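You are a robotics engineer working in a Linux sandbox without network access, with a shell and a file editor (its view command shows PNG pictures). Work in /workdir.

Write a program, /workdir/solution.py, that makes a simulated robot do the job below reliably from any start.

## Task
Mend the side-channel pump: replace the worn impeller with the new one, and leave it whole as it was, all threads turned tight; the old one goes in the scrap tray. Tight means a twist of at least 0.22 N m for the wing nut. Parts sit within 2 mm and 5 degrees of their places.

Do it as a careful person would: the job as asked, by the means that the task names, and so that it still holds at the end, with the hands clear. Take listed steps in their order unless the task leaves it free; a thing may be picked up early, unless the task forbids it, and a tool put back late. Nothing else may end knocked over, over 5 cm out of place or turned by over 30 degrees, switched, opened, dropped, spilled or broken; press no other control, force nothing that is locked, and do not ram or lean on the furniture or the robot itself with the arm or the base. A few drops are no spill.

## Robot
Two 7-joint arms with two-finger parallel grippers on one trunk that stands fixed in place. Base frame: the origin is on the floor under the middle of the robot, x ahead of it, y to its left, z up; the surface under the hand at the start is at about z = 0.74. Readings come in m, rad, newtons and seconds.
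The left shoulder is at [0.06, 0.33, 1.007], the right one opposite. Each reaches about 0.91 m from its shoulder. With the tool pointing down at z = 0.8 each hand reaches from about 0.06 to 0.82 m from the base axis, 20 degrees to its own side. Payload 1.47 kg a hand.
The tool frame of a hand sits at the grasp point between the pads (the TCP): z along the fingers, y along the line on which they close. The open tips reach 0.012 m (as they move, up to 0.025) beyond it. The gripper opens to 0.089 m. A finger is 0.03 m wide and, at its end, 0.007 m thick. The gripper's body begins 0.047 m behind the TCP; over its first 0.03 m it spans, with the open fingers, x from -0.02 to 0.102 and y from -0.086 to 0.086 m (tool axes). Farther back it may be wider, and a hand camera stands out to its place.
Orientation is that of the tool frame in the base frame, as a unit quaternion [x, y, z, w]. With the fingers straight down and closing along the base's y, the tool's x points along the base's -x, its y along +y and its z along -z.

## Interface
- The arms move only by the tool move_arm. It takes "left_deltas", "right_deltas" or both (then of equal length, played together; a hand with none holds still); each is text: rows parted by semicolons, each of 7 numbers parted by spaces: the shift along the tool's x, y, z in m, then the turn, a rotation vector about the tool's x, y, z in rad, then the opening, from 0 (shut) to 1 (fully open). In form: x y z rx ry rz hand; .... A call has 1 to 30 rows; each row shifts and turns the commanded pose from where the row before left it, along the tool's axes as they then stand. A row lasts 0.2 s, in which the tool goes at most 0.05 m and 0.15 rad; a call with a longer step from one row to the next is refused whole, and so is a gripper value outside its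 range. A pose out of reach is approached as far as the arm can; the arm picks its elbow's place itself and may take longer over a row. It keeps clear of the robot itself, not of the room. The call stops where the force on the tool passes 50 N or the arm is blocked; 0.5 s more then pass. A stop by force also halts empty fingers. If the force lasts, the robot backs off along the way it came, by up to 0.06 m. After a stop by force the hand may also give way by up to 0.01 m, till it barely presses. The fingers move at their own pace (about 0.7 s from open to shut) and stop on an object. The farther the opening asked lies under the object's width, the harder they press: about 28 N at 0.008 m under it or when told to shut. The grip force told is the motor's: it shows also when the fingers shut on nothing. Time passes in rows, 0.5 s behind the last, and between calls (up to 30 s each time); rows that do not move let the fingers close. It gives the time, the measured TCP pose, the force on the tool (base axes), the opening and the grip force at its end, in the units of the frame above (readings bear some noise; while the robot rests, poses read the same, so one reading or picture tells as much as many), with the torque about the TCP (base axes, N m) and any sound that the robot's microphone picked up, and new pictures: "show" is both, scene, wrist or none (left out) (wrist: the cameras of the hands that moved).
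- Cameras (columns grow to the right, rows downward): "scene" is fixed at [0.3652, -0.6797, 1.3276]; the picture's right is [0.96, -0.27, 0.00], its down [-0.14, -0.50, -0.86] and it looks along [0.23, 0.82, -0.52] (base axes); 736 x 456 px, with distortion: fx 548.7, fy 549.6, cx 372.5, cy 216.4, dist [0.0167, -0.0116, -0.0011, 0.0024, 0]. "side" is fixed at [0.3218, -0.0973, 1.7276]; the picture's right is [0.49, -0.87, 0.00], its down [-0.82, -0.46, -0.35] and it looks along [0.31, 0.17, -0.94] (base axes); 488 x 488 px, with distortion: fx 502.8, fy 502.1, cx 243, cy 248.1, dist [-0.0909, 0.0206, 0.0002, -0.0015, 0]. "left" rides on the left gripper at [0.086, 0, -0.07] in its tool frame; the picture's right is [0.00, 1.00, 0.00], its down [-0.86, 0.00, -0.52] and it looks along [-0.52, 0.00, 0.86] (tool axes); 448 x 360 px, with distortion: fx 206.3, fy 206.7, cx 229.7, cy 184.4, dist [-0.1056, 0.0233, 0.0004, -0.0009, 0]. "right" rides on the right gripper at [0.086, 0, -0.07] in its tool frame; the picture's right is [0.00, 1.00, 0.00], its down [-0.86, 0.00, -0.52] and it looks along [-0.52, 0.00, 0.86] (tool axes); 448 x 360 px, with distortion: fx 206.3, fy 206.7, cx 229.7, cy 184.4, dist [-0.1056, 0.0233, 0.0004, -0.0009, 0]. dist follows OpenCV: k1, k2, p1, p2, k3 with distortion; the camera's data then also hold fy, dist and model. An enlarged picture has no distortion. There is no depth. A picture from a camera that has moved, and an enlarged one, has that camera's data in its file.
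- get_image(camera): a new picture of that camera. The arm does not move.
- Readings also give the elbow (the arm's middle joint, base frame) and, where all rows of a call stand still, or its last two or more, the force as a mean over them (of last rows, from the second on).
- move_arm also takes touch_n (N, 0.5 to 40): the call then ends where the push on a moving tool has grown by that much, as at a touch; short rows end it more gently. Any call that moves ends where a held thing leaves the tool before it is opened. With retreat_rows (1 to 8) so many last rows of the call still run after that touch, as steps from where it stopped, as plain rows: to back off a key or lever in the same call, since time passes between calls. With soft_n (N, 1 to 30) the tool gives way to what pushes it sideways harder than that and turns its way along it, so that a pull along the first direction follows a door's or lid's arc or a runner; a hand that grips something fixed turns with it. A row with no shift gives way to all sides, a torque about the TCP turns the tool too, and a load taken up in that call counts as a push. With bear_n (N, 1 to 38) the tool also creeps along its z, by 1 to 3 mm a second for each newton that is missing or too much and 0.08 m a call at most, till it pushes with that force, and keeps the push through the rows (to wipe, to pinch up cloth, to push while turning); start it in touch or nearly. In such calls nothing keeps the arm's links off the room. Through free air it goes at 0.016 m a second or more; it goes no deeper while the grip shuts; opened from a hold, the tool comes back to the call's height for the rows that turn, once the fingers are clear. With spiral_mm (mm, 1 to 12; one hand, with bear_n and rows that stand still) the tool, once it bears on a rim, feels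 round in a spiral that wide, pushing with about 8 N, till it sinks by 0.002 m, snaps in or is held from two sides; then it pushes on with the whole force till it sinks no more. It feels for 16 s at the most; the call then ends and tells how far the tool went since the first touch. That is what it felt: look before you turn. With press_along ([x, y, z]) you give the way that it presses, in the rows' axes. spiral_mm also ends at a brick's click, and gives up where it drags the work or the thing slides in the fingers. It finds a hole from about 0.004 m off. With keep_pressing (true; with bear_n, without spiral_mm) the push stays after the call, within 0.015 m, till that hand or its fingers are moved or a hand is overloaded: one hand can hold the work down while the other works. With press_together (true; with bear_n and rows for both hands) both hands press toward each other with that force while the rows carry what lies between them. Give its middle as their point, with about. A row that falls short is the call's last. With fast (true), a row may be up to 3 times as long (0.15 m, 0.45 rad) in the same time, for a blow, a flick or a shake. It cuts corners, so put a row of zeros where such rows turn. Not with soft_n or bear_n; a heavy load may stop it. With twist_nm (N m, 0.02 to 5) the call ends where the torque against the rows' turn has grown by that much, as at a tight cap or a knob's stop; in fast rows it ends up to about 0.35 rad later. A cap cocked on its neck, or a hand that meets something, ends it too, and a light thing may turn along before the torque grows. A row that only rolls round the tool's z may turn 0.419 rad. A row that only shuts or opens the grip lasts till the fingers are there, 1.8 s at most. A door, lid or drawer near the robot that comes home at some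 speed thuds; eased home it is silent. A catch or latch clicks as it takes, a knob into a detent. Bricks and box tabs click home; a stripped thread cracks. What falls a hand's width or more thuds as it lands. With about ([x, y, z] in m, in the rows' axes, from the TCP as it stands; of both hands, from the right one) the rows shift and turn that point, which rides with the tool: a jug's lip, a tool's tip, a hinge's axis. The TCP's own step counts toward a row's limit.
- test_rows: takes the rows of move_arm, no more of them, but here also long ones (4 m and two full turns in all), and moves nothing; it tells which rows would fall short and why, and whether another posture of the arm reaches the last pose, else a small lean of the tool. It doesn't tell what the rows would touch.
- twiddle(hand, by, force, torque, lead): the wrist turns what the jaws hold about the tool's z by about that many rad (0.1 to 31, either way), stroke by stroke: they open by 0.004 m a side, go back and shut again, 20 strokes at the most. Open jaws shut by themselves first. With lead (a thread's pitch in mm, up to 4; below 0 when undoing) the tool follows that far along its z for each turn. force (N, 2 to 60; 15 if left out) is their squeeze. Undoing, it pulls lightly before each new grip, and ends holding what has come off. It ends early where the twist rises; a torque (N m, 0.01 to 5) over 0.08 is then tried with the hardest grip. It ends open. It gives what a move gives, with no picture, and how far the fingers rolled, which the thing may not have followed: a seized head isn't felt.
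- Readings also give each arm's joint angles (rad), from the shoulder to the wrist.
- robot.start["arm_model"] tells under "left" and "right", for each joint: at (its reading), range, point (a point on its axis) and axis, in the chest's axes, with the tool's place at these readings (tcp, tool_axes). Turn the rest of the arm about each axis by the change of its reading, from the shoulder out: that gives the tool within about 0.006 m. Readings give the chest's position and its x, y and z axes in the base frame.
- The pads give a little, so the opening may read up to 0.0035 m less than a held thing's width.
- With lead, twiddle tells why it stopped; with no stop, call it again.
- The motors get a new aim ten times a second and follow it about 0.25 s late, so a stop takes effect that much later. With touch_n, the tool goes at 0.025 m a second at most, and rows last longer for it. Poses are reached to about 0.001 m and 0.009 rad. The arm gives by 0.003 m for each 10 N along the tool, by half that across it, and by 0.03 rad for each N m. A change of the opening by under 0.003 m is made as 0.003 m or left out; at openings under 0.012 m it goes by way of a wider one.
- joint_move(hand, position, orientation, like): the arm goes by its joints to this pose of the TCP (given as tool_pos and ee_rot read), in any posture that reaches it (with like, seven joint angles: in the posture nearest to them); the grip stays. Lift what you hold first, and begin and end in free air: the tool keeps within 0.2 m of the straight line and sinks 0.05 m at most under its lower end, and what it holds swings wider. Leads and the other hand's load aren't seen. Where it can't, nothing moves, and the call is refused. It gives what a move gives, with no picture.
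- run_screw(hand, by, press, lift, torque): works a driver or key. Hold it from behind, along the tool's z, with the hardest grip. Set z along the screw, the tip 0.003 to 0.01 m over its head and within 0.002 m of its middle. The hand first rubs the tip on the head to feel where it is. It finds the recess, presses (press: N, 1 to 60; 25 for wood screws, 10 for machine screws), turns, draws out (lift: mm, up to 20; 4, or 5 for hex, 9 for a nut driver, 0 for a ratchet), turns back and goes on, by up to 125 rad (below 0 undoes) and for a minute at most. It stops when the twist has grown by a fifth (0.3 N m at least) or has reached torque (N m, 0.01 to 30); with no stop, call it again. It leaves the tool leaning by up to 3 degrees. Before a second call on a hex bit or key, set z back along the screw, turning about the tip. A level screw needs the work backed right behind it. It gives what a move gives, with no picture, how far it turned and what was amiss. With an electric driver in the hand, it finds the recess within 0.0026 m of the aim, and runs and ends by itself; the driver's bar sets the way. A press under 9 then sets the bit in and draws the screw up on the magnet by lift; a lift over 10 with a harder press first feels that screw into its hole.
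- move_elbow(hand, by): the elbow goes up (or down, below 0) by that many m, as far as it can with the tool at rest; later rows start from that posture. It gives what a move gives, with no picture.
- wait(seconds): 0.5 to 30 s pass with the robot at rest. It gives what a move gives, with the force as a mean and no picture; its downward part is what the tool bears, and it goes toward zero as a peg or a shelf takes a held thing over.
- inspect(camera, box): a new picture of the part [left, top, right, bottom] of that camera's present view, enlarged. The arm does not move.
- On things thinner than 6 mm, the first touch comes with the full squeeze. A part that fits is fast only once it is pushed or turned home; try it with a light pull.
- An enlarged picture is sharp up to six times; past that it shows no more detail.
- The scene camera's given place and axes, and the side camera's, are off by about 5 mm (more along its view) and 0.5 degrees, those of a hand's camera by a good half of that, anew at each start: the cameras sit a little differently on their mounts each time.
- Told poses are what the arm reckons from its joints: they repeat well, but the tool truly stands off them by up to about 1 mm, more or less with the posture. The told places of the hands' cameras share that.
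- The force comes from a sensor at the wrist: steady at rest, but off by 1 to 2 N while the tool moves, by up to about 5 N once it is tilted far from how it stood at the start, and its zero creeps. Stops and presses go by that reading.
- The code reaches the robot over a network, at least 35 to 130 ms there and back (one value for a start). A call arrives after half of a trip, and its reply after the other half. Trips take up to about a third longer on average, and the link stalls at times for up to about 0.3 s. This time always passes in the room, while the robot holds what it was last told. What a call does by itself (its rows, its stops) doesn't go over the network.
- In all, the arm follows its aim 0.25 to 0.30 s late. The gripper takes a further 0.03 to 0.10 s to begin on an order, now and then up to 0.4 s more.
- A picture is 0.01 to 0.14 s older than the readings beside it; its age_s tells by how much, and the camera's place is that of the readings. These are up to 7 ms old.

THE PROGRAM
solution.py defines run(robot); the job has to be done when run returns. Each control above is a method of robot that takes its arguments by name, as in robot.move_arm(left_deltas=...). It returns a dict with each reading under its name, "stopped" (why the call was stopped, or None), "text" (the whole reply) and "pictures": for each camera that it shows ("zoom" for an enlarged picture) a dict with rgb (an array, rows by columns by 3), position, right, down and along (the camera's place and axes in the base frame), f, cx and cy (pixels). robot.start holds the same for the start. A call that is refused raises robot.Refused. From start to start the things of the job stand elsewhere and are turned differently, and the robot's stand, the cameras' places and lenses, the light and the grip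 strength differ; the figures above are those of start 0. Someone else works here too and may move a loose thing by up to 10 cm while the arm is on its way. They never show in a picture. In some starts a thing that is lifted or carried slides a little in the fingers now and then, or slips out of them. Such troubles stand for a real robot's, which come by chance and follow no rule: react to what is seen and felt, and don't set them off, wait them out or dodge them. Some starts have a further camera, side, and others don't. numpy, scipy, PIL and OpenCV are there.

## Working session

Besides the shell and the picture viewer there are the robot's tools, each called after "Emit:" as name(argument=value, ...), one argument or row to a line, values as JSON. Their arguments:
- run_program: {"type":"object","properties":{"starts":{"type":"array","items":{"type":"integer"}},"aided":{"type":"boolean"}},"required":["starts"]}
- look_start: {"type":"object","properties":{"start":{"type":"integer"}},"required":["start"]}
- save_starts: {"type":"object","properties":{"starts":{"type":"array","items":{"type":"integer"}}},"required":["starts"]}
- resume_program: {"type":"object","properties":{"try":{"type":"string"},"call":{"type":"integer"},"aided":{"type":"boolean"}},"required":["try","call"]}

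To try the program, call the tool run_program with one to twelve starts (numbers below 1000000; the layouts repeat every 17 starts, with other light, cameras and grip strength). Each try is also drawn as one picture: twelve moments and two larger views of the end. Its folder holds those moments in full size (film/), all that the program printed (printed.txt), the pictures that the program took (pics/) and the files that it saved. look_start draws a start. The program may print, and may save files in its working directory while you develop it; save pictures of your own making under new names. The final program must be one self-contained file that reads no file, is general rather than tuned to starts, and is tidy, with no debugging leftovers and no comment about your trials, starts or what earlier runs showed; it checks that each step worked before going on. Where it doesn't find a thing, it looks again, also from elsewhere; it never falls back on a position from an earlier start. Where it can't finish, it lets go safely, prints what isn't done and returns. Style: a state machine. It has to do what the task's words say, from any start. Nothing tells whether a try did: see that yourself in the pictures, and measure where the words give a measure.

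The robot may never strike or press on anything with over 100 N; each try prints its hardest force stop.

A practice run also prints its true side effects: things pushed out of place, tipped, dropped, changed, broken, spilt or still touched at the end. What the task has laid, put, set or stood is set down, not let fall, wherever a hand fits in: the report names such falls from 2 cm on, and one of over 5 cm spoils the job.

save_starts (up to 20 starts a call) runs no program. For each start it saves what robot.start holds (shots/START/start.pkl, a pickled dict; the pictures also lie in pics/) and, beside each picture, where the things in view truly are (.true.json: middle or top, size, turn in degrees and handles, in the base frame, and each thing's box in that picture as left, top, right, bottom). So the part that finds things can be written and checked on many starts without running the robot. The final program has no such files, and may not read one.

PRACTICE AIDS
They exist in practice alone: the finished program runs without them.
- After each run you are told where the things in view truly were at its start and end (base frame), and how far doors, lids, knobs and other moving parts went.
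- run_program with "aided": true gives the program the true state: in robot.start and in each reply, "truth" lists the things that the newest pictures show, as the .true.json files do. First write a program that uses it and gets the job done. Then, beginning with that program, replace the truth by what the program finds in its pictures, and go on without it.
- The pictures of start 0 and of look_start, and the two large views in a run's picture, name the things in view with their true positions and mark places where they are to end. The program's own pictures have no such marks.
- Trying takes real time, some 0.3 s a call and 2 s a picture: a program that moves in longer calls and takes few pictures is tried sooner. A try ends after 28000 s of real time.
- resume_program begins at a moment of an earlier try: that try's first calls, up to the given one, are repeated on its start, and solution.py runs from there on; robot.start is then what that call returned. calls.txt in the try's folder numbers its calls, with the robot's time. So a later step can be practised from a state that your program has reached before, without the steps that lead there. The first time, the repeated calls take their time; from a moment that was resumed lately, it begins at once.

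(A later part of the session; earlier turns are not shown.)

```bash
cd /workdir && sed -n '/== lift_plate/,$p' runs/014_start10/printed.txt | grep -v "match v.*" | cut -c1-170 | head -230
```

```text
== lift_plate call 109 t=212.8 real 301
    #110 214.0 l travel<hover n3 p[419.6  45.6 876.7] u324.8 l0.6 F[-0.2 -0.3  0.2] Tz0.0 w56.4 
    #111 215.8 l travel<hover n6 p[621.5 150.5 890.2] u324.9 l0.6 F[-0.3 -0.6  0.1] Tz0.01 w88.8 
   view 17 #112 left sight<locate j[ 0.96  0.64 -0.84  1.6   0.52  1.15  2.21]
     like v17 port plate [620.9 149.9 782.7] y179.8 t0.3 = 0.80 (m 0.80 share 0.85 tint [0.23 0.07]) [([0.62, 0.15, 0.793], -90.0, 0)]
    #113 217.1 l travel<take n1 p[620.2 150.4 877.3] u327.9 l0.6 F[-0.1 -0.5  0. ] Tz0.01 w62.0 
    #114 218.1 l take<put_aside n2 p[620.9 150.6 833.3] u327.6 l0.6 F[-0.1 -0.2  0.5] Tz0.01 w62.0 
    #115 219.5 l take<put_aside n4 p[620.6 150.4 814.3] u327.6 l0.3 F[-0.1 -0.1  0.3] Tz0.0 w62.0 
    #116 220.7 l set_jaws<take n1 p[620.5 149.9 814.6] u327.7 l0.3 F[ 0.25 -0.82  0.53] Tz-0.02 w41.6 
    #117 222.9 l lift_off<take n8 p[620.3 149.6 851.3] u327.7 l0.3 F[-0.2 -0.2 -3.6] Tz0.0 w41.6 
    #118 223.7 l travel<set_down n1 p[620.4 150.3 875.7] u327.6 l0.3 F[-0.2 -0.2 -3.6] Tz0.01 w41.6 
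    #119 225.9 l travel<set_down n8 p[569.7 359.9 876.3] u325.0 l0.1 F[-0.1 -0.4 -3.5] Tz0.02 w41.6 
    #120 227.3 l set_down<park n4 p[569.9 359.7 813.7] u325.0 l0.4 F[-0.2 -0.1 -3.5] Tz0.01 w41.6 
      ! 121 move_arm ["stopped in row 10 (left hand): the force on the tool changed by as much as was asked; the commanded pose now lies on the row's line, as far along a
    #121 230.0 l set_down<park n10 p[569.8 360.7 770.5] u325.1 l0.4 F[-0.1 -0.1 -3.2] Tz0.01 w41.6 STOP
    #122 231.2 l set_jaws<set_down n1 p[569.9 360.5 770.5] u325.1 l0.4 F[-0.22 -0.12 -0.41] Tz-0.01 w62.4 
done: take the port plate off
== scrap_worn call 122 t=231.2 real 322
    #123 232.5 l travel<hover n3 p[570.  360.5 877.1] u325.1 l0.3 F[-0.1 -0.1  0.2] Tz0.0 w62.4 
    #124 234.1 l travel<hover n5 p[620.9 151.9 876.8] u325.2 l0.3 F[0.  0.2 0.3] Tz0.01 w88.8 
   view 18 #125 left sight<locate j[ 0.96  0.65 -0.84  1.63  0.52  1.1   2.21]
     like v18 worn impeller [621.5 151.1 770.2] y0.0 t0.2 = 0.64 (m 0.64 share 0.97 tint [ 0.49 -0.22]) [([0.62, 0.15, 0.784], -90.0, 0)]
    #126 235.9 l travel<take n1 p[621.1 150.4 877.1] u327.7 l0.6 F[-0.1  0.   0.4] Tz0.01 w43.9 
    #127 237.1 l take<bring n2 p[621.3 150.9 830.8] u327.6 l0.2 F[-0.4 -0.1  0.1] Tz0.0 w43.9 
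    #128 238.5 l take<bring n4 p[621.9 151.8 811.3] u327.5 l0.1 F[-0.2 -0.1  0.1] Tz0.01 w43.9 
    #129 239.7 l set_jaws<take n1 p[620.7 150.9 811. ] u327.7 l0.3 F[-1.82 -1.02  0.63] Tz0.04 w23.7 
    #130 241.5 l lift_off<take n6 p[621.7 152.1 838.3] u327.5 l0.1 F[-0.3  0.  -1.9] Tz0.02 w23.7 
    #131 242.5 l travel<set_down n2 p[621.3 152.6 876.4] u327.5 l0.3 F[-0.4  0.  -2.6] Tz0.02 w23.7 
    #132 244.4 l travel<set_down n7 p[419.3 208.7 876.3] u325.3 l0.1 F[-0.1 -0.2 -1.5] Tz0.0 w23.7 
    #133 245.6 l set_down<park n3 p[420.7 210.6 823.2] u324.8 l0.5 F[-0.4 -0.3 -1.6] Tz0.01 w23.7 
      ! 134 move_arm ["stopped in row 11 (left hand): the force on the tool changed by as much as was asked; the commanded pose now lies on the row's line, as far along a
    #134 248.4 l set_down<park n11 p[419.8 210.8 780.7] u324.8 l0.5 F[-0.1 -0.1 -1.8] Tz0.01 w23.7 STOP
    #135 249.4 l set_jaws<set_down n1 p[420.  210.8 780.8] u324.8 l0.5 F[-0.15 -0.03 -0.2 ] Tz0.01 w43.9 
    #136 250.6 l travel<rest n3 p[419.6 210.3 876.9] u325.0 l0.3 F[-0.3 -0.4  0.3] Tz0.0 w43.9 
    #138 258.4 l travel<rest n33 p[ 420.1  360.  1009.3] u35.0 l0.2 F[-0.4 -0.3  0. ] Tz0.01 w43.9 
    #139 261.8 r travel<hover n14 p[419.4 211.3 876.8] u35.2 l0.1 F[ 0.4 -0.2  0.2] Tz0.0 w88.8 
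   view 19 #141 right look<sight j[ 0.74  0.74  0.36  1.29 -0.27  1.16 -2.39]
   view 20 #141 right sight<locate j[ 0.74  0.74  0.36  1.29 -0.27  1.16 -2.39]
     like v20 worn impeller [420.  210.5 737.1] y-6.1 t0.2 = 0.65 (m 0.65 share 0.98 tint [ 0.49 -0.22]) [([0.419, 0.211, 0.754], -96.0, 0)]
    #142 263.6 r travel<take n1 p[418.6 209.9 876.3] u32.4 l0.0 F[-0.2 -0.3  0. ] Tz0.01 w43.6 
    #143 264.8 r take<bring n3 p[418.7 210.3 801.4] u32.4 l0.2 F[-0.2  0.   0.4] Tz0.01 w43.6 
    #144 266.4 r take<bring n5 p[418.4 210.2 780. ] u32.4 l0.0 F[-0.1 -0.2  0.1] Tz0.01 w43.6 
    #145 267.7 r set_jaws<take n1 p[418.3 210.1 780.2] u32.4 l0.0 F[-0.2  -0.19  0.09] Tz0.0 w24.1 
    #146 269.3 r travel<lay_in_tray n4 p[418.5 209.6 877.3] u32.4 l0.0 F[-0.3 -0.3 -1.8] Tz0.0 w24.1 
    #147 273.2 r travel<lay_in_tray n16 p[ 636.2 -198.1  907.5] u35.2 l0.0 F[-0.2 -0.5 -2.4] Tz0.0 w24.1 
   view 21 #148 right lay_in_tray<scrap_worn j[ 0.14  0.46  0.1   1.6  -0.05  1.08 -2.5 ]
     like v21 scrap tray [ 638.3 -201.5  740. ] y179.8 t0.0 = 0.68 (m 0.68 share 0.71 tint [ 1.25 -0.05]) [([0.64, -0.2, 0.757], -90.0, 0)]
    #149 275.2 r travel<set_down n2 p[ 638.9 -201.7  877. ] u35.1 l0.5 F[-0.2 -0.3 -2.2] Tz0.01 w24.1 
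    #150 276.4 r set_down<lay_in_tray n3 p[ 637.  -201.   825.9] u35.3 l0.5 F[-0.3  0.4 -2.3] Tz0.01 w24.1 
      ! 151 move_arm ["stopped in row 10 (right hand): the force on the tool changed by as much as was asked; the commanded pose now lies on the row's line, as far along 
    #151 279.1 r set_down<lay_in_tray n10 p[ 637.6 -202.   784.1] u35.2 l0.2 F[-0.5 -0.5 -1.7] Tz0.0 w24.1 STOP
    #152 280.1 r set_jaws<set_down n1 p[ 638.1 -201.9  784.5] u35.2 l0.2 F[-0.29 -0.34 -0.53] Tz0.01 w44.5 
    #153 281.3 r travel<hover n3 p[ 637.9 -202.6  876.8] u35.2 l0.2 F[ 0.  -0.2 -0.1] Tz-0.01 w44.5 
    #154 282.1 r travel<hover n1 p[ 638.1 -202.5  877. ] u35.2 l0.2 F[ 0.  -0.2 -0.1] Tz0.0 w88.4 
   view 22 #155 right sight<locate j[ 0.11  0.5   0.13  1.64 -0.07  1.02 -2.48]
     like v22 worn impeller [ 638.4 -203.3  741.3] y-52.8 t0.0 = 0.64 (m 0.64 share 0.75 tint [ 0.51 -0.24]) [([0.639, -0.203, 0.758], -143.0, 0)]
done: put the worn impeller in the scrap tray
== fit_new call 155 t=282.1 real 380
    #156 284.6 r travel<rest n7 p[ 420.  -361.6 1008.4] u34.2 l0.2 F[-0.2  0.2  0. ] Tz0.01 w88.4 
    #157 286.8 l travel<hover n8 p[621.3 151.8 876.6] u35.2 l0.5 F[ 0.1 -0.1  0. ] Tz0.01 w88.8 
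   view 23 #158 left measure_shaft<fit_new j[ 2.54 -1.37 -1.46  1.55 -1.37  1.69 -1.87]
    #159 288.3 l travel<hover n4 p[602.5  -2.8 877.2] u35.0 l0.3 F[0.3 0.5 0.3] Tz0.0 w88.8 
   view 24 #160 left sight<locate j[ 2.94 -1.37 -1.5   1.3  -1.4   1.69 -1.97]
     like v24 new impeller [604.8  -3.5 739. ] y46.8 t0.1 = 0.78 (m 0.78 share 0.75 tint [ 0.44 -0.94]) [([0.603, -0.005, 0.754], -163.0, 0)]
    #161 290.2 l travel<take n1 p[603.2  -5.2 877.1] u38.1 l0.4 F[-0.2 -0.1  0.3] Tz0.01 w43.9 
    #162 291.4 l take<bring n3 p[604.9  -4.  800.5] u38.4 l0.3 F[-0.3 -0.2  0.4] Tz0.02 w43.9 
    #163 292.8 l take<bring n4 p[603.5  -4.3 781.4] u38.4 l0.3 F[-0.2 -0.1  0.3] Tz0.0 w43.9 
    #164 293.9 l set_jaws<take n1 p[603.8  -3.3 781.3] u38.4 l0.2 F[-0.46  0.29  0.67] Tz0.02 w23.7 
    #165 295.3 l travel<insert n4 p[602.9  -3.6 876.3] u38.3 l0.2 F[-0.4 -0.4 -2. ] Tz0.01 w23.7 
    #166 297.3 l travel<insert n6 p[620.7 151.5 877.4] u37.7 l0.2 F[-0.1 -0.3 -2. ] Tz0.01 w23.7 
   view 25 #167 left measure_in_hand<check_hold j[ 2.53 -1.38 -1.45  1.56 -1.38  1.69 -1.82]
     IN HAND True new impeller [-0.77  0.51 41.85] askew 0.2
    #168 298.4 l settle<line_up n2 p[619.8 150.6 837.9] u37.4 l0.5 F[-0.4  0.  -1.8] Tz0.01 w23.7 
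    #169 299.2 l settle<line_up n1 p[619.7 150.4 837.8] u37.4 l0.6 F[-0.3 -0.2 -1.8] Tz0.02 w23.7 
    #170 300.0 l settle<line_up n1 p[620.9 150.4 837.8] u36.9 l0.5 F[-0.3 -0.3 -1.9] Tz0.0 w23.7 
    #171 300.8 l settle<line_up n1 p[620.  151.1 837.7] u36.8 l0.2 F[-0.2 -0.3 -1.9] Tz0.0 w23.7 
    #172 301.6 l settle<line_up n1 p[620.4 150.3 838.1] u37.4 l0.3 F[-0.1 -0.1 -2. ] Tz0.0 w23.7 
      ! 173 move_arm ["stopped in row 10 (left hand): the force on the tool changed by as much as was asked; the commanded pose now lies on the row's line, as far along a
    #173 304.5 l lower<insert n10 p[620.5 150.3 811.3] u37.2 l0.4 F[ 0.1  0.4 -1.7] Tz0.01 w23.7 STOP
    #174 305.7 l set_jaws<insert n1 p[619.5 149.9 811.2] u37.3 l0.4 F[-0.12 -0.08 -0.12] Tz0.01 w43.9 
    #175 306.7 l travel<hover n2 p[619.4 149.8 876.8] u37.3 l0.4 F[ 0.1 -0.3  0. ] Tz0.0 w43.9 
    #176 307.4 l travel<hover n1 p[620.8 151.5 877. ] u34.9 l0.3 F[-0.2 -0.3  0.2] Tz0.01 w88.8 
   view 26 #177 left sight<locate j[ 2.53 -1.37 -1.46  1.57 -1.37  1.68 -1.87]
     like v26 new impeller [620.9 151.2 769.2] y0.7 t0.2 = 0.72 (m 0.72 share 0.59 tint [ 0.5  -0.92]) [([0.62, 0.15, 0.784], -149.0, 0)]
done: put the new impeller on the shaft
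== fit_plate call 177 t=307.4 real 409
    #178 309.4 l travel<hover n5 p[569.4 359.7 877.2] u35.2 l0.1 F[-0.1 -0.7  0. ] Tz0.02 w88.8 
   view 27 #179 left sight<locate j[ 1.94 -1.42 -1.37  1.9  -1.36  1.71 -1.74]
     like v27 port plate [569.1 363.4 738.5] y19.6 t0.2 = 0.88 (m 0.88 share 0.71 tint [0.22 0.07]) [([0.568, 0.361, 0.749], -71.0, 0)]
    #180 310.5 l travel<take n1 p[569.  363.8 877.9] u35.4 l0.1 F[-0.2 -0.4  0.2] Tz0.01 w62.0 
    #181 311.7 l take<bring n3 p[568.5 362.3 789.4] u36.0 l0.2 F[-0.4 -0.3  0.4] Tz0.01 w62.0 
    #182 313.1 l take<bring n4 p[569.3 364.4 772. ] u35.8 l0.1 F[-0.2 -0.2  0.5] Tz0.01 w62.0 
    #183 314.9 l set_jaws<take n1 p[569.3 364.  772.1] u35.8 l0.1 F[-0.13 -0.17  0.62] Tz-0.01 w41.6 
    #184 316.2 l travel<insert n4 p[568.6 363.8 876.4] u35.8 l0.2 F[-0.2 -0.1 -3.4] Tz0.02 w41.6 
    #185 318.6 l travel<insert n8 p[622.4 151.7 877.1] u38.1 l0.3 F[-0.1 -0.2 -3.3] Tz0.01 w41.6 
   view 28 #186 left measure_in_hand<check_hold j[ 2.53 -1.36 -1.47  1.56 -1.37  1.68 -1.81]
     IN HAND True port plate [ 1.26  0.28 33.35] askew 0.2
    #187 319.7 l settle<line_up n2 p[622.2 151.  851.6] u38.2 l0.2 F[-0.2 -0.3 -3.2] Tz0.01 w41.6 
    #188 320.4 l settle<line_up n1 p[621.6 151.7 852.5] u38.1 l0.7 F[-0.3 -0.3 -3.1] Tz0.0 w41.6 
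    #189 321.2 l settle<line_up n1 p[622.  151.2 852.2] u38.6 l0.5 F[-0.4 -0.3 -3.1] Tz0.01 w41.6 
    #190 322.0 l settle<line_up n1 p[622.1 151.1 851.9] u38.6 l0.2 F[-0.1 -0.3 -3.3] Tz0.01 w41.6 
      ! 191 move_arm ["stopped in row 13 (left hand): the force on the tool changed by as much as was asked; the commanded pose now lies on the row's line, as far along a
    #191 325.8 l lower<insert n13 p[622.3 151.5 816.1] u38.6 l0.2 F[-0.4 -0.1 -1.6] Tz0.01 w41.6 STOP
    #192 327.0 l set_jaws<insert n1 p[622.4 151.5 816.2] u38.5 l0.2 F[-0.2  -0.28 -0.18] Tz0.01 w62.4 
    #193 327.9 l travel<hover n2 p[622.3 152.4 876.7] u38.5 l0.3 F[-0.1 -0.1  0.4] Tz0.0 w62.4 
    #194 329.3 l travel<hover n1 p[620.9 150.2 891.6] u35.0 l0.2 F[-0.2 -0.3  0.2] Tz0.0 w88.8 
   view 29 #195 left sight<locate j[ 2.54 -1.34 -1.46  1.54 -1.34  1.69 -1.88]
     like v29 port plate [621.1 151.7 782.6] y0.2 t0.2 = 0.79 (m 0.79 share 0.71 tint [0.22 0.07]) [([0.62, 0.15, 0.793], -90.0, 0)]
done: put the port plate back
== fit_cover call 195 t=329.3 real 433
    #196 331.4 l travel<hover n6 p[419.9  45.2 877.8] u35.0 l0.2 F[-0.1 -0.1  0.3] Tz0.0 w88.8 
   view 30 #197 left sight<locate j[ 2.51 -1.38 -1.35  2.11 -1.29  1.65 -1.69]
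     like v30 cover [420.2  44.7 739.2] y156.7 t0.0 = 0.82 (m 0.82 share 0.68 tint [ 0.86 -1.07]) [([0.42, 0.044, 0.759], -113.0, 0)]
    #198 332.7 l travel<take n1 p[420.1  44.5 876.7] u35.1 l0.3 F[-0.3 -0.1  0.4] Tz0.0 w56.0 
    #199 333.9 l take<bring n3 p[419.5  45.4 809.7] u34.9 l0.3 F[-0.1 -0.4  0.5] Tz0.01 w56.0 
    #200 335.5 l take<bring n5 p[419.9  45.  785.8] u34.9 l0.3 F[-0.2  0.   0.4] Tz0.02 w56.0 
    #201 337.2 l set_jaws<take n1 p[419.9  45.  786.1] u34.9 l0.2 F[-0.17 -0.12  0.49] Tz0.01 w35.6 
    #202 338.6 l travel<insert n4 p[420.2  44.9 876.2] u34.9 l0.3 F[-0.2 -0.1 -2.7] Tz0.02 w35.6 
    #203 340.8 l travel<insert n8 p[620.3 151.1 877.2] u37.7 l0.4 F[-0.5 -0.8 -2.5] Tz0.01 w35.6 
   view 31 #204 left measure_in_hand<check_hold j[ 2.52 -1.36 -1.47  1.57 -1.36  1.66 -1.82]
     IN HAND True cover [-1.14  0.34 46.8 ] askew 0.5
    #205 341.7 l settle<line_up n1 p[620.1 150.7 866. ] u37.9 l0.8 F[-0.1 -0.4 -2.2] Tz0.0 w35.6 
    #206 344.7 l lower<insert n12 p[619.9 150.5 835.1] u37.9 l0.5 F[-1.3  1.   3.4] Tz0.01 w35.6 
    #207 346.1 l set_jaws<insert n1 p[619.6 150.5 835.1] u37.9 l0.5 F[-0.11 -0.23 -0.01] Tz0.01 w56.4 
    #208 347.0 l travel<hover n1 p[619.9 150.9 874.2] u37.5 l0.9 F[-0.2 -0.2  0.1] Tz0.0 w56.4 
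    #209 348.4 l travel<hover n1 p[620.5 150.6 908.5] u35.5 l0.3 F[-0.1 -0.4  0.1] Tz0.02 w88.8 
   view 32 #210 left sight<locate j[ 2.54 -1.31 -1.44  1.52 -1.32  1.71 -1.87]
     like v32 cover [620.4 151.6 788.3] y0.2 t0.2 = 0.74 (m 0.74 share 0.78 tint [ 0.85 -1.08]) [([0.62, 0.15, 0.808], -90.0, 0)]
done: put the cover back
== run_nuts_on call 210 t=348.4 real 458
    #211 350.3 l travel<hover n4 p[479.4 151.1 876.7] u34.5 l0.3 F[ 0.3 -0.3  0.3] Tz0.01 w88.8 
   view 33 #212 left sight<locate j[ 2.24 -1.4  -1.34  2.12 -1.31  1.67 -1.69]
     like v33 wing nut [479.9 151.4 740.5] y-65.6 t0.0 = 0.79 (m 0.79 share 0.61 tint [0.16 0.05]) [([0.495, 0.24, 0.75], 117.0, 0), ([0.479, 0.15, 0.75], 114.0, 0)]
    #214 358.8 l travel<take n35 p[480.4 150.8 877. ] u317.5 l0.5 F[ 0.1 -0.1  0.5] Tz0.01 w36.8 
    #215 359.9 l take<bring n3 p[479.9 150.8 793.5] u317.4 l0.0 F[-0.2 -0.4  0.1] Tz0.01 w36.8 
    #216 361.7 l take<bring n6 p[480.5 151.4 767.9] u317.3 l0.1 F[-0.1 -0.1  0.3] Tz0.0 w36.8 
    #217 362.9 l set_jaws<take n1 p[480.5 151.5 767.9] u317.3 l0.1 F[-0.19 -0.13  0.31] Tz0.0 w16.8 
    #218 364.3 l travel<start_thread n4 p[480.2 153.  877.2] u317.2 l0.0 F[-0.2  0.  -0.3] Tz0.0 w16.8 
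    #219 367.3 l travel<start_thread n12 p[619.7  86.4 877.3] u220.2 l0.4 F[-0.6 -0.3 -0.2] Tz0.0 w16.8 
   view 34 #220 left measure_in_hand<check_hold j[ 2.74 -0.99 -1.9   1.49 -0.95  1.34  1.21]
     IN HAND True wing nut [ 1.2  -0.4  27.69] askew 0.2
    #221 368.4 l settle<line_up n2 p[619.3  89.  846.8] u220.0 l0.3 F[-0.1 -0.1  0.1] Tz0.0 w16.8 
    #222 369.2 l settle<line_up n1 p[618.7  87.9 846.7] u220.1 l0.3 F[-0.2 -0.3 -0.1] Tz0.0 w16.8 
    #223 370.0 l settle<line_up n1 p[619.6  86.8 846.6] u220.2 l0.3 F[-0.3 -0.2  0. ] Tz0.01 w16.8 
    #224 370.8 l settle<line_up n1 p[619.   87.8 846.8] u220.1 l0.3 F[-0.4 -0.2  0. ] Tz0.0 w16.8 
      ! 225 move_arm ["stopped in row 5 (left hand): the force on the tool changed by as much as was asked; the commanded pose now lies on the row's line, as far along as
    #225 372.2 l start_thread<run_nut_on n6 p[620.4  88.4 843. ] u220.1 l0.2 F[2.3 0.4 0.3] Tz0.02 w16.8 STOP
    #226 378.2 l start_thread<run_nut_on n26 p[620.8  88.6 842. ] u19.6 l0.2 F[-4.7  1.   1.6] Tz0.04 w16.8 
    #227 379.4 l shift<comes_off n3 p[620.8  88.6 842. ] u19.6 l0.2 F[-2.58 -1.13 -4.95] Tz0.05 w16.8 
    #228 380.2 l comes_off<start_thread n1 p[620.8  88.6 842. ] u19.6 l0.3 F[-4.7  0.7  0.8] Tz0.04 w16.8 
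    #229 383.4 l reach_for<stroke n9 p[621.7  88.2 842. ] u200.0 l0.6 F[-0.8 -0.1  0.3] Tz0.01 w46.8 
    #230 386.5 l stroke<run_nut_on n10 p[621.2  88.5 840.9] u19.8 l0.2 F[2.2 0.2 0.3] Tz0.05 w16.8 
    #231 389.1 l reach_for<stroke n9 p[619.9  88.1 841.1] u200.0 l0.3 F[-0.1  0.2  0.3] Tz0.0 w46.8 
    #232 392.2 l stroke<run_nut_on n10 p[621.2  88.5 840.1] u19.8 l0.2 F[ 2.  -0.5  0.3] Tz0.01 w16.8 
    #233 395.0 l reach_for<stroke n9 p[620.3  88.7 839.2] u200.3 l0.3 F[-0.2 -0.3 -0.2] Tz0.01 w46.8 
    #234 398.1 l stroke<run_nut_on n10 p[620.4  88.6 841.2] u19.7 l0.5 F[2.3 0.9 1.6] Tz0.03 w16.8 
    #235 401.1 l reach_for<stroke n9 p[620.   87.6 840.4] u200.1 l0.2 F[-0.2  0.   0.3] Tz0.01 w46.8 
    #236 404.0 l stroke<run_nut_on n10 p[620.8  88.6 839.5] u19.5 l0.5 F[ 3.7 -2.3  0.2] Tz0.03 w16.8 
    #237 407.0 l reach_for<stroke n9 p[620.5  89.  839.4] u200.1 l0.2 F[-0.4 -0.1  0.3] Tz0.01 w46.8 
    #238 410.0 l stroke<run_nut_on n10 p[622.   88.5 838.6] u19.9 l0.5 F[ 3.5 -0.4  0.4] Tz0.03 w16.8 
    #239 412.8 l reach_for<stroke n9 p[619.4  87.8 838.4] u200.1 l0.3 F[-0.3 -0.1  0.2] Tz0.01 w46.8 
    #240 415.8 l stroke<run_nut_on n10 p[621.4  88.6 837.7] u19.5 l0.2 F[ 2.1 -0.1  0.1] Tz0.04 w16.8 
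    #241 418.6 l reach_for<stroke n9 p[620.2  88.4 838.3] u199.9 l0.3 F[-0.1  0.   0.4] Tz0.02 w46.8 
    #242 421.6 l stroke<run_nut_on n10 p[620.9  88.5 836.8] u20.0 l0.4 F[1.9 1.  0.2] Tz0.02 w16.8 
    #243 424.8 l reach_for<stroke n9 p[620.4  87.8 836.7] u200.1 l0.2 F[-0.1  0.   0.3] Tz0.01 w46.8 
    #244 428.3 l stroke<run_nut_on n10 p[621.2  88.6 837.2] u19.8 l0.3 F[ 3.2 -2.   0.4] Tz0.04 w16.8 
    #245 431.5 l reach_for<stroke n9 p[619.3  89.3 836.3] u200.2 l0.0 F[0.  0.  0.3] Tz0.01 w46.8 
    #246 434.5 l stroke<run_nut_on n10 p[620.7  88.6 835.9] u19.7 l0.2 F[-0.2  2.6  0.7] Tz0.04 w16.8 
    #247 437.1 l reach_for<stroke n9 p[620.8  88.2 835.8] u199.9 l0.1 F[-0.1 -0.1  0.4] Tz-0.01 w46.8 
    #248 440.4 l stroke<run_nut_on n10 p[621.   88.6 835.6] u19.8 l0.3 F[2.8 0.7 0.2] Tz0.1 w16.8 
    #249 443.2 l reach_for<stroke n9 p[619.4  87.5 835.7] u200.5 l0.3 F[-0.2  0.1  0. ] Tz0.01 w46.8 
      ! 250 move_arm ['stopped in row 6 (left hand): the torque grew by the amount asked; the commanded pose is now the measured one']
    #250 445.7 l stroke<run_nut_on n10 p[620.2  88.8 836. ] u152.1 l0.4 F[-0.2 -0.1  0.3] Tz-0.09 w16.8 STOP
    #251 446.9 l set_jaws<run_nut_on n1 p[620.3  88.8 836.1] u152.7 l0.5 F[-0.26 -0.11  0.29] Tz0.0 w46.8 
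    #252 447.6 l travel<hover n1 p[620.3  89.5 876.4] u152.7 l0.5 F[-0.1  0.3  0.4] Tz0.01 w46.8 
    #253 451.2 l travel<hover n15 p[619.9  87.2 876.8] u34.8 l0.3 F[-0.1 -0.2  0.1] Tz0.01 w88.8 
   view 35 #254 left see_on_stud<run_nut_on j[ 2.7  -1.22 -1.64  1.46 -1.21  1.54 -1.94]
== run_nuts_on call 254 t=451.2 real 606
    #255 453.9 l travel<hover n5 p[495.  239.6 877.2] u35.2 l0.2 F[-0.2  0.   0.4] Tz0.0 w88.8 
   view 36 #256 left sight<locate j[ 1.97 -1.2  -1.41  2.17 -1.18  1.49 -1.72]
     like v36 wing nut [495.  240.4 740.8] y117.4 t0.2 = 0.76 (m 0.76 share 0.62 tint [0.18 0.05]) [([0.495, 0.24, 0.75], 117.0, 0), ([0.62, 0.088, 0.818], 138.0, 0)]
    #258 462.8 l travel<take n33 p[494.7 240.1 877. ] u309.1 l0.4 F[-0.2  0.   0.3] Tz0.01 w37.2 
    #259 463.9 l take<bring n3 p[494.7 240.1 794.5] u309.0 l0.3 F[-0.3  0.   0.4] Tz0.01 w37.2 
    #260 465.7 l take<bring n6 p[496.3 240.4 767.3] u308.8 l0.3 F[-0.2 -0.1  0.2] Tz0.0 w37.2 
    #261 466.7 l set_jaws<take n1 p[496.3 240.  767.1] u308.9 l0.3 F[-0.15  0.09  0.47] Tz0.01 w16.8 
    #262 468.1 l travel<start_thread n4 p[495.2 240.4 876.7] u308.9 l0.1 F[-0.3  0.2  0.1] Tz0.0 w16.8 
    #263 470.9 l travel<start_thread n11 p[620.8 213.1 876.4] u220.0 l0.2 F[-0.3 -0.2  0. ] Tz0.0 w16.8 
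   view 37 #264 left measure_in_hand<check_hold j[ 2.44 -0.84 -1.93  1.68 -0.83  1.23  1.2 ]
     IN HAND True wing nut [ 1.13 -0.28 27.15] askew 0.2
    #265 472.0 l settle<line_up n2 p[619.  212.1 847.1] u219.7 l0.4 F[-0.3  0.   0.3] Tz0.0 w16.8 
    #266 472.9 l settle<line_up n1 p[619.6 211.9 847. ] u219.8 l0.4 F[-0.1  0.2  0.3] Tz0.0 w16.8 
    #267 473.7 l settle<line_up n1 p[619.4 211.9 845.4] u219.7 l0.4 F[-0.3  0.1  0. ] Tz0.02 w16.8 
    #268 474.4 l settle<line_up n1 p[619.3 212.8 845.5] u220.2 l0.6 F[-0.2 -0.1  0.1] Tz0.02 w16.8 
    #269 475.2 l settle<line_up n1 p[619.2 212.8 845.6] u219.7 l0.2 F[-0.2 -0.1  0.2] Tz0.01 w16.8 
      ! 270 move_arm ["stopped in row 6 (left hand): the force on the tool changed by as much as was asked; the commanded pose now lies on the row's line, as far along as
    #270 477.0 l start_thread<run_nut_on n6 p[619.9 212.3 842.4] u219.7 l0.1 F[-0.2  0.1  0.7] Tz0.01 w16.8 STOP
    #271 482.8 l start_thread<run_nut_on n26 p[621.5 212.9 841.2] u19.7 l0.4 F[-2.6 -2.2  0.8] Tz0.04 w16.8 
    #272 484.0 l shift<comes_off n3 p[621.5 212.9 841.2] u19.7 l0.5 F[-0.07 -3.65 -5.08] Tz0.03 w16.8 
    #273 484.8 l comes_off<start_thread n1 p[621.5 212.9 841.2] u19.7 l0.5 F[-2.5 -2.1  1.2] Tz0.03 w16.8 
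    #274 487.6 l reach_for<stroke n9 p[622.2 214.3 840.9] u200.0 l0.4 F[-0.1 -0.1  0.4] Tz0.02 w46.8 
    #275 490.5 l stroke<run_nut_on n10 p[620.9 212.7 840.8] u19.8 l0.1 F[ 2.4 -0.2  0.6] Tz0.03 w16.8 
    #276 493.1 l reach_for<stroke n9 p[620.4 212.7 840.4] u200.2 l0.4 F[-0.2  0.   0.3] Tz0.01 w46.8 
    #277 496.2 l stroke<run_nut_on n10 p[620.8 212.6 841.2] u19.5 l0.5 F[ 3.4 -0.5  0.9] Tz0.05 w16.8 
    #278 499.0 l reach_for<stroke n9 p[619.5 213.6 840.6] u199.9 l0.5 F[-0.2  0.2  0.1] Tz0.01 w46.8 
    #279 502.0 l stroke<run_nut_on n10 p[620.4 212.4 839.9] u20.0 l0.4 F[-0.4 -0.3  0.3] Tz0.01 w16.8 
    #280 505.0 l reach_for<stroke n9 p[620.6 212.2 839.8] u199.9 l0.4 F[-0.3 -0.1  0.3] Tz0.01 w46.8 
    #281 508.0 l stroke<run_nut_on n10 p[620.4 212.7 839.1] u19.5 l0.3 F[ 1.8 -3.6  1.9] Tz0.04 w16.8 
    #282 511.2 l reach_for<stroke n9 p[620.  214.1 837.8] u199.7 l0.3 F[-0.2 -0.2  0.3] Tz0.01 w46.8 
    #283 514.3 l stroke<run_nut_on n10 p[620.  212.5 839.3] u19.8 l0.4 F[-2.9 -1.3  0.1] Tz0.04 w16.8 
    #284 516.9 l reach_for<stroke n9 p[620.  212.3 839. ] u200.1 l0.1 F[-0.3 -0.2  0.3] Tz0.01 w46.8 
    #285 519.8 l stroke<run_nut_on n10 p[620.  212.6 837.7] u19.8 l0.3 F[-0.6 -4.5  0.4] Tz0.04 w16.8 
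    #286 523.5 l reach_for<stroke n9 p[620.8 213.5 838. ] u199.9 l0.2 F[-0.3 -0.3  0.6] Tz0.0 w46.8 
    #287 526.5 l stroke<run_nut_on n10 p[621.  212.6 836.2] u19.5 l0.3 F[ 1.9 -3.   0.4] Tz0.05 w16.8 
    #288 529.2 l reach_for<stroke n9 p[620.3 213.6 836.9] u199.8 l0.3 F[0.1 0.1 0.1] Tz-0.01 w46.8 
    #289 532.2 l stroke<run_nut_on n10 p[620.5 212.7 836.2] u20.2 l0.3 F[-0.2 -0.9  0.4] Tz0.0 w16.8 
    #290 535.0 l reach_for<stroke n9 p[620.1 212.5 836.1] u200.3 l0.4 F[-0.5 -0.1  0.3] Tz0.01 w46.8 
    #291 538.8 l stroke<run_nut_on n10 p[620.5 212.7 835.3] u19.3 l0.2 F[-0.3 -4.1  0.4] Tz0.04 w16.8 
    #292 542.2 l reach_for<stroke n9 p[620.7 213.6 835.3] u200.0 l0.2 F[-0.1  0.   0.1] Tz0.01 w46.8 
    #293 545.2 l stroke<run_nut_on n10 p[620.5 212.7 836.1] u19.7 l0.6 F[ 1.4 -2.8  1.4] Tz0.12 w16.8 
    #294 548.1 l reach_for<stroke n9 p[619.9 213.2 835.4] u199.8 l0.3 F[ 0.  -0.1  0.5] Tz0.01 w46.8 
      ! 295 move_arm ['stopped in row 6 (left hand): the torque grew by the amount asked; the commanded pose is now the measured one']
    #295 550.4 l stroke<run_nut_on n10 p[620.2 212.9 835.3] u134.2 l0.3 F[-0.9  0.5  0.3] Tz-0.12 w16.8 STOP
    #296 551.6 l set_jaws<run_nut_on n1 p[620.2 212.9 835.4] u134.7 l0.3 F[-0.44  0.15  0.28] Tz0.01 w46.4 
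    #297 552.5 l travel<hover n1 p[620.1 212.7 876.7] u134.7 l0.2 F[-0.2 -0.3  0.4] Tz0.01 w46.4 
    #298 555.7 l travel<hover n13 p[620.1 212.9 876.9] u34.7 l0.1 F[ 0.  -0.2  0.4] Tz0.01 w88.8 
   view 38 #299 left see_on_stud<run_nut_on j[ 2.37 -1.2  -1.59  1.65 -1.2   1.52 -1.88]
done: screw the wing nuts on
== tighten call 299 t=555.7 real 760
    #300 557.1 l travel<tighten_nut n3 p[621.2  89.  876.3] u34.8 l0.4 F[ 0.5  0.2 -0.1] Tz0.01 w88.8 
    #301 562.1 l reach_for<tighten_nut n15 p[621.1  89.5 875.8] u340.9 l0.3 F[-0.2 -0.3  0.3] Tz0.01 w46.8 
```

```bash
cd /workdir && grep -n "trouble\|^==\|stops so far" runs/014_start0/printed.txt | cut -c1-150 | awk '!/stops so far/ || !s[$0 ~ /1,/ ? 1 : ($0 ~ /2,/ ? 2 : 3)]++' | head -40; awk '/== run_nuts_on/{c++} c>=2' runs/014_start0/printed.txt | grep -v "match v.*\|stops so far: ., the hardest at .. N'\]" | cut -c1-200 | head -90
```

```text
1:== survey call 0 t=None real 0
22:== calibrate call 13 t=13.2 real 25
43:== undo_nuts call 25 t=27.9 real 48
81:== undo_nuts call 60 t=112.1 real 176
121:== lift_cover call 96 t=196.9 real 281
139:== lift_plate call 109 t=215.2 real 305
157:== scrap_worn call 122 t=234.4 real 327
201:== fit_new call 155 t=284.6 real 385
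216:trouble: the left arm fell short of its aim
223:== fit_new call 170 t=307.2 real 409
249:== fit_plate call 186 t=327.1 real 431
274:== fit_cover call 201 t=348.6 real 457
303:== run_nuts_on call 220 t=369.6 real 490
351:trouble: a wing nut isn't down on the cover
352:== run_nuts_on call 260 t=466.9 real 638
358:      ! 265 move_arm ['stops so far: 1, the hardest at 58 N', 'stopped in row 12 (left hand): the force on the tool passed its limit at 58 N (the 
359:trouble: stopped in row 12 (left hand): the force on the tool passed its limit at 58 N (the readings are from after the stop); the commanded pose 
362:== run_nuts_on call 266 t=478.2 real 659
373:      ! 272 move_arm ['stops so far: 2, the hardest at 64 N', 'stopped in row 8 (left hand): the force on the tool passed its limit at 64 N (the r
374:trouble: stopped in row 8 (left hand): the force on the tool passed its limit at 64 N (the readings are from after the stop); the commanded pose i
377:== run_nuts_on call 273 t=490.3 real 679
413:trouble: the wing nut sticks
430:trouble: the wing nut sticks
431:      ! 299 move_arm ['stops so far: 3, the hardest at 64 N', 'stopped in row 2 (left hand): the force on the tool passed its limit at 50 N (the r
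432:trouble: the wing nut slipped out of the fingers
435:== run_nuts_on call 300 t=524.3 real 739
458:trouble: the wing nut slipped out of the fingers
461:== run_nuts_on call 312 t=537.6 real 759
593:trouble: the wing nut wasn't found
== run_nuts_on call 260 t=466.9 real 638
    #261 468.0 l travel<hover n1 p[619.1  90.1 877.1] u35.2 l0.0 F[-0.1  0.1  0.8] Tz0.0 w88.9 
   view 37 #262 left see_on_stud<run_nut_on j[ 2.69 -1.22 -1.64  1.47 -1.21  1.54 -1.93]
    #263 471.5 l reach_for<stroke n11 p[619.   89.9 876.3] u243.1 l0.2 F[0.1 0.3 1.1] Tz0.01 w46.4 
    #264 472.8 l reach_for<stroke n3 p[619.5  88.6 837.6] u243.0 l0.2 F[-0.1  0.   0.6] Tz0.02 w46.4 
      ! 265 move_arm ['stops so far: 1, the hardest at 58 N', 'stopped in row 12 (left hand): the force on the tool passed its limit at 58 N (the readings are from after the stop); the commanded pose 
trouble: stopped in row 12 (left hand): the force on the tool passed its limit at 58 N (the readings are from after the stop); the commanded pose is now the measured one
    #266 478.2 l set_jaws<empty_hands n1 p[641.   90.5 837.7] u26.2 l3.3 F[0.6  0.54 0.99] Tz0.01 w46.4 
== run_nuts_on call 266 t=478.2 real 659
    #267 479.0 l travel<hover n1 p[641.1  90.7 876.8] u26.2 l3.3 F[0.3 0.1 0.6] Tz0.01 w46.4 
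    #268 480.0 l travel<hover n2 p[619.3  89.4 877.3] u35.2 l0.3 F[-0.3  0.3  0.6] Tz0.02 w88.9 
   view 38 #269 left see_on_stud<run_nut_on j[ 2.7  -1.19 -1.67  1.46 -1.18  1.52 -1.94]
    #270 484.1 l reach_for<stroke n14 p[619.4  88.9 876.4] u312.9 l0.4 F[-0.4  0.1  0.5] Tz0.02 w47.3 
    #271 485.3 l reach_for<stroke n3 p[619.6  88.6 836.8] u312.6 l0.2 F[-0.2  0.   0.6] Tz0.02 w47.3 
      ! 272 move_arm ['stops so far: 2, the hardest at 64 N', 'stopped in row 8 (left hand): the force on the tool passed its limit at 64 N (the readings are from after the stop); the commanded pose i
trouble: stopped in row 8 (left hand): the force on the tool passed its limit at 64 N (the readings are from after the stop); the commanded pose is now the measured one
    #273 490.3 l set_jaws<empty_hands n1 p[642.3  91.5 840.2] u209.0 l2.6 F[-0.07  0.16  0.59] Tz0.02 w46.4 
== run_nuts_on call 273 t=490.3 real 679
    #274 491.3 l travel<hover n1 p[641.5  91.1 875.3] u209.1 l2.2 F[-0.4  0.1 -0.2] Tz0.0 w46.4 
    #275 494.9 l travel<hover n15 p[619.   89.  877.4] u325.4 l0.2 F[-0.6  0.2  0.6] Tz0.01 w88.9 
   view 39 #276 left see_on_stud<run_nut_on j[ 2.89 -0.76 -2.23  1.52 -0.63  1.18  2.9 ]
    #277 496.0 l travel<hover n1 p[619.4  89.3 876.1] u324.7 l0.1 F[-0.2  0.1  0.6] Tz0.02 w88.9 
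   view 40 #278 left sight<locate j[ 2.89 -0.76 -2.23  1.52 -0.63  1.18  2.89]
     like v40 wing nut [619.8  90.1 810.8] y-70.8 t0.5 = 0.79 (m 0.79 share 0.85 tint [0.23 0.05]) [([0.495, 0.059, 0.75], 101.0, 0), ([0.62, 0.088, 0.818], 109.0, 0)]
    #279 497.8 l travel<take n2 p[620.6  90.1 877.4] u312.5 l0.7 F[-0.3  0.1  0.7] Tz0.02 w36.3 
    #280 498.6 l take<bring n1 p[620.1  89.1 865.4] u312.7 l0.7 F[-0.2 -0.1  0.8] Tz0.01 w36.3 
    #281 500.4 l take<bring n6 p[619.8  89.9 837.6] u312.2 l0.1 F[-0.2 -0.1  0.8] Tz0.01 w36.3 
    #282 501.6 l set_jaws<take n1 p[619.9  90.2 837.3] u312.1 l0.2 F[0.37 0.16 0.65] Tz0.0 w16.7 
      ! 283 move_arm ['stops so far: 2, the hardest at 64 N', "stopped in row 2 (left hand): the force on the tool changed by as much as was asked; the commanded pose now lies on the row's line, as fa
    #283 502.9 l lift_off<take n2 p[619.9  90.3 837.5] u312.1 l0.1 F[-0.1  0.5  0.6] Tz0.01 w16.7 STOP
    #284 504.1 l shift<lift_off n3 p[619.9  90.3 837.5] u312.1 l0.1 F[-0.79  0.79  2.73] Tz0.0 w16.7 
      ! 285 move_arm ['stops so far: 2, the hardest at 64 N', "stopped in row 2 (left hand): the force on the tool changed by as much as was asked; the commanded pose now lies on the row's line, as fa
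    #285 505.4 l lift_off<take n2 p[619.9  90.3 837.5] u312.1 l0.1 F[0.  0.  0.7] Tz0.03 w16.7 STOP
    #286 506.6 l shift<lift_off n3 p[619.9  90.3 837.5] u312.1 l0.1 F[-0.78  0.51  2.81] Tz0.02 w16.7 
      ! 287 move_arm ['stops so far: 2, the hardest at 64 N', "stopped in row 2 (left hand): the force on the tool changed by as much as was asked; the commanded pose now lies on the row's line, as fa
    #287 508.0 l lift_off<take n2 p[619.9  90.3 837.5] u312.1 l0.1 F[-0.2  0.   0.6] Tz-0.01 w16.7 STOP
    #288 509.2 l shift<lift_off n3 p[619.9  90.3 837.5] u312.1 l0.1 F[-0.77  0.55  2.98] Tz0.05 w16.7 
      ! 289 move_arm ['stops so far: 2, the hardest at 64 N', "stopped in row 2 (left hand): the force on the tool changed by as much as was asked; the commanded pose now lies on the row's line, as fa
    #289 510.5 l lift_off<take n2 p[619.9  90.3 837.6] u312.1 l0.1 F[0.1 0.  1.1] Tz-0.03 w16.7 STOP
    #290 511.7 l shift<lift_off n3 p[619.9  90.3 837.6] u312.1 l0.1 F[-0.71  0.51  2.61] Tz0.03 w16.7 
trouble: the wing nut sticks
      ! 291 move_arm ['stops so far: 2, the hardest at 64 N', "stopped in row 2 (left hand): the force on the tool changed by as much as was asked; the commanded pose now lies on the row's line, as fa
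    #291 513.1 l lift_off<empty_hands n2 p[619.9  90.3 837.6] u312.1 l0.1 F[-0.5  0.4  1.1] Tz-0.05 w16.7 STOP
    #292 514.3 l shift<lift_off n3 p[619.9  90.3 837.6] u312.1 l0.1 F[-0.78  0.59  2.82] Tz-0.01 w16.7 
      ! 293 move_arm ['stops so far: 2, the hardest at 64 N', "stopped in row 2 (left hand): the force on the tool changed by as much as was asked; the commanded pose now lies on the row's line, as fa
    #293 515.7 l lift_off<empty_hands n2 p[619.9  90.3 837.6] u312.1 l0.1 F[ 0.4 -0.2  0.7] Tz-0.04 w16.7 STOP
    #294 516.9 l shift<lift_off n3 p[619.9  90.3 837.6] u312.1 l0.1 F[-0.81  0.65  2.94] Tz0.0 w16.7 
      ! 295 move_arm ['stops so far: 2, the hardest at 64 N', "stopped in row 2 (left hand): the force on the tool changed by as much as was asked; the commanded pose now lies on the row's line, as fa
    #295 518.3 l lift_off<empty_hands n2 p[619.9  90.3 837.6] u312.1 l0.1 F[0.3 0.  0.6] Tz-0.01 w16.7 STOP
    #296 519.5 l shift<lift_off n3 p[619.9  90.3 837.6] u312.1 l0.1 F[-0.71  0.62  2.75] Tz0.01 w16.7 
      ! 297 move_arm ['stops so far: 2, the hardest at 64 N', "stopped in row 2 (left hand): the force on the tool changed by as much as was asked; the commanded pose now lies on the row's line, as fa
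    #297 520.8 l lift_off<empty_hands n2 p[619.9  90.3 837.6] u312.1 l0.1 F[-0.3  0.3  1.2] Tz-0.09 w16.7 STOP
    #298 522.0 l shift<lift_off n3 p[619.9  90.3 837.6] u312.1 l0.1 F[-0.69  0.56  2.58] Tz-0.03 w16.7 
trouble: the wing nut sticks
      ! 299 move_arm ['stops so far: 3, the hardest at 64 N', 'stopped in row 2 (left hand): the force on the tool passed its limit at 50 N (the readings are from after the stop); the commanded pose i
trouble: the wing nut slipped out of the fingers
    #300 524.3 l set_jaws<empty_hands n1 p[619.6  92.5 849.4] u312.0 l0.9 F[-0.31  0.01  0.54] Tz0.02 w47.3 
== run_nuts_on call 300 t=524.3 real 739
    #301 525.3 l travel<hover n1 p[618.7  91.7 877.5] u312.1 l0.9 F[-0.4  0.1  0.6] Tz0.02 w47.3 
    #302 526.8 l travel<hover n2 p[620.7  93.1 876.8] u324.9 l0.1 F[-0.2  0.1  0.7] Tz0.02 w88.9 
   view 41 #303 left sight<locate j[ 2.86 -0.78 -2.19  1.51 -0.66  1.2   2.91]
     like v41 wing nut [619.6  90.3 810.9] y109.3 t0.5 = 0.79 (m 0.79 share 0.89 tint [0.24 0.04]) [([0.495, 0.059, 0.75], 101.0, 0), ([0.62, 0.088, 0.818], 109.0, 0)]
    #304 528.1 l travel<take n2 p[619.4  89.9 877.1] u312.4 l0.2 F[-0.2  0.2  0.6] Tz0.02 w36.3 
    #305 528.9 l take<bring n1 p[619.9  89.2 864.7] u312.6 l0.7 F[-0.3 -0.1  0.9] Tz0.02 w36.3 
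    #306 530.7 l take<bring n6 p[619.1  90.3 837.9] u312.5 l0.9 F[-0.1  0.1  0.6] Tz0.02 w36.3 
    #307 531.9 l set_jaws<take n1 p[619.9  91.2 837.8] u312.4 l0.6 F[0.88 0.67 0.97] Tz0.04 w16.7 
      ! 308 move_arm ['stops so far: 3, the hardest at 64 N', "stopped in row 2 (left hand): the force on the tool changed by as much as was asked; the commanded pose now lies on the row's line, as fa
    #308 533.2 l lift_off<take n2 p[619.9  91.3 837.8] u312.4 l0.6 F[1.1 0.5 0.7] Tz0.06 w16.7 STOP
    #309 534.4 l shift<lift_off n3 p[619.9  91.2 837.8] u312.4 l0.6 F[-0.44  2.84  2.71] Tz-0.03 w16.7 
    #310 535.4 l lift_off<take n2 p[619.8  91.2 837.8] u312.4 l0.8 F[  6.4  -1.7 -11.8] Tz0.02 w16.7 
      ! 311 move_arm ['stops so far: 3, the hardest at 64 N', 'stopped in row 2 (left hand): the held thing left the tool; the commanded pose is now the measured one']
trouble: the wing nut slipped out of the fingers
    #312 537.6 l set_jaws<empty_hands n1 p[619.2  89.9 885.6] u312.5 l0.6 F[-0.24  0.16  0.69] Tz0.02 w46.9 
== run_nuts_on call 312 t=537.6 real 759
    #313 539.2 l travel<hover n2 p[619.1  88.9 877.1] u324.9 l0.1 F[-0.1  0.   0.6] Tz0.01 w88.9 
   view 42 #314 left see_on_stud<run_nut_on j[ 2.85 -0.79 -2.17  1.51 -0.68  1.2   2.92]
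    #315 540.4 l travel<hover n1 p[618.8  88.8 896.7] u324.9 l0.1 F[ 0.2 -0.1  0.7] Tz-0.01 w88.9 
   view 43 #316 left sight<locate j[ 2.85 -0.77 -2.15  1.49 -0.66  1.24  2.91]
     like v43 wing nut [608.9 111.9 860.6] y-119.9 t0.8 = 0.13 (m 0.13 share 0.57 tint [0.21 0.01]) [([0.495, 0.059, 0.75], 101.0, 0), ([0.62, 0.088, 0.818], 109.0, 0)]
    #317 541.7 l travel<hover n2 p[618.8  87.9 969.5] u325.0 l0.1 F[-0.1  0.2  0.3] Tz0.01 w88.9 
   view 44 #318 left overlook<search j[ 2.87 -0.72 -2.11  1.35 -0.61  1.41  2.87]
   view 45 #319 left spots<search j[ 2.87 -0.72 -2.11  1.35 -0.61  1.41  2.87]
     like v45 wing nut [633.7  65.2 740. ] y110.8 t0.0 = 0.29 (m 0.29 share 0.86 tint [0.27 0.03]) [([0.495, 0.059, 0.75], 101.0, 0), ([0.62, 0.088, 0.818], 109.0, 0)]
   view 46 #320 left spots<search j[ 2.87 -0.72 -2.11  1.35 -0.61  1.41  2.87]
     like v46 wing nut [573.1 120.5 740. ] y83.0 t0.0 = 0.25 (m 0.25 share 1.00 tint [0.25 0.06]) [([0.495, 0.059, 0.75], 101.0, 0), ([0.62, 0.088, 0.818], 109.0, 0)]
   view 47 #321 left spots<search j[ 2.87 -0.72 -2.11  1.35 -0.61  1.41  2.87]
     like v47 wing nut [553.1 156.9 740. ] y92.2 t0.0 = 0.00 (m 0.23 share 0.00 tint [ 0.54 -0.86]) [([0.495, 0.059, 0.75], 101.0, 0), ([0.62, 0.088, 0.818], 109.0, 0)]
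   view 48 #322 left spots<search j[ 2.87 -0.72 -2.11  1.35 -0.61  1.41  2.87]
     like v48 wing nut [676.  236.6 740. ] y111.6 t0.0 = 0.23 (m 0.23 share 0.82 tint [0.22 0.07]) [([0.495, 0.059, 0.75], 101.0, 0), ([0.62, 0.088, 0.818], 109.0, 0)]
   view 49 #323 left spots<search j[ 2.87 -0.72 -2.11  1.35 -0.61  1.41  2.87]
```

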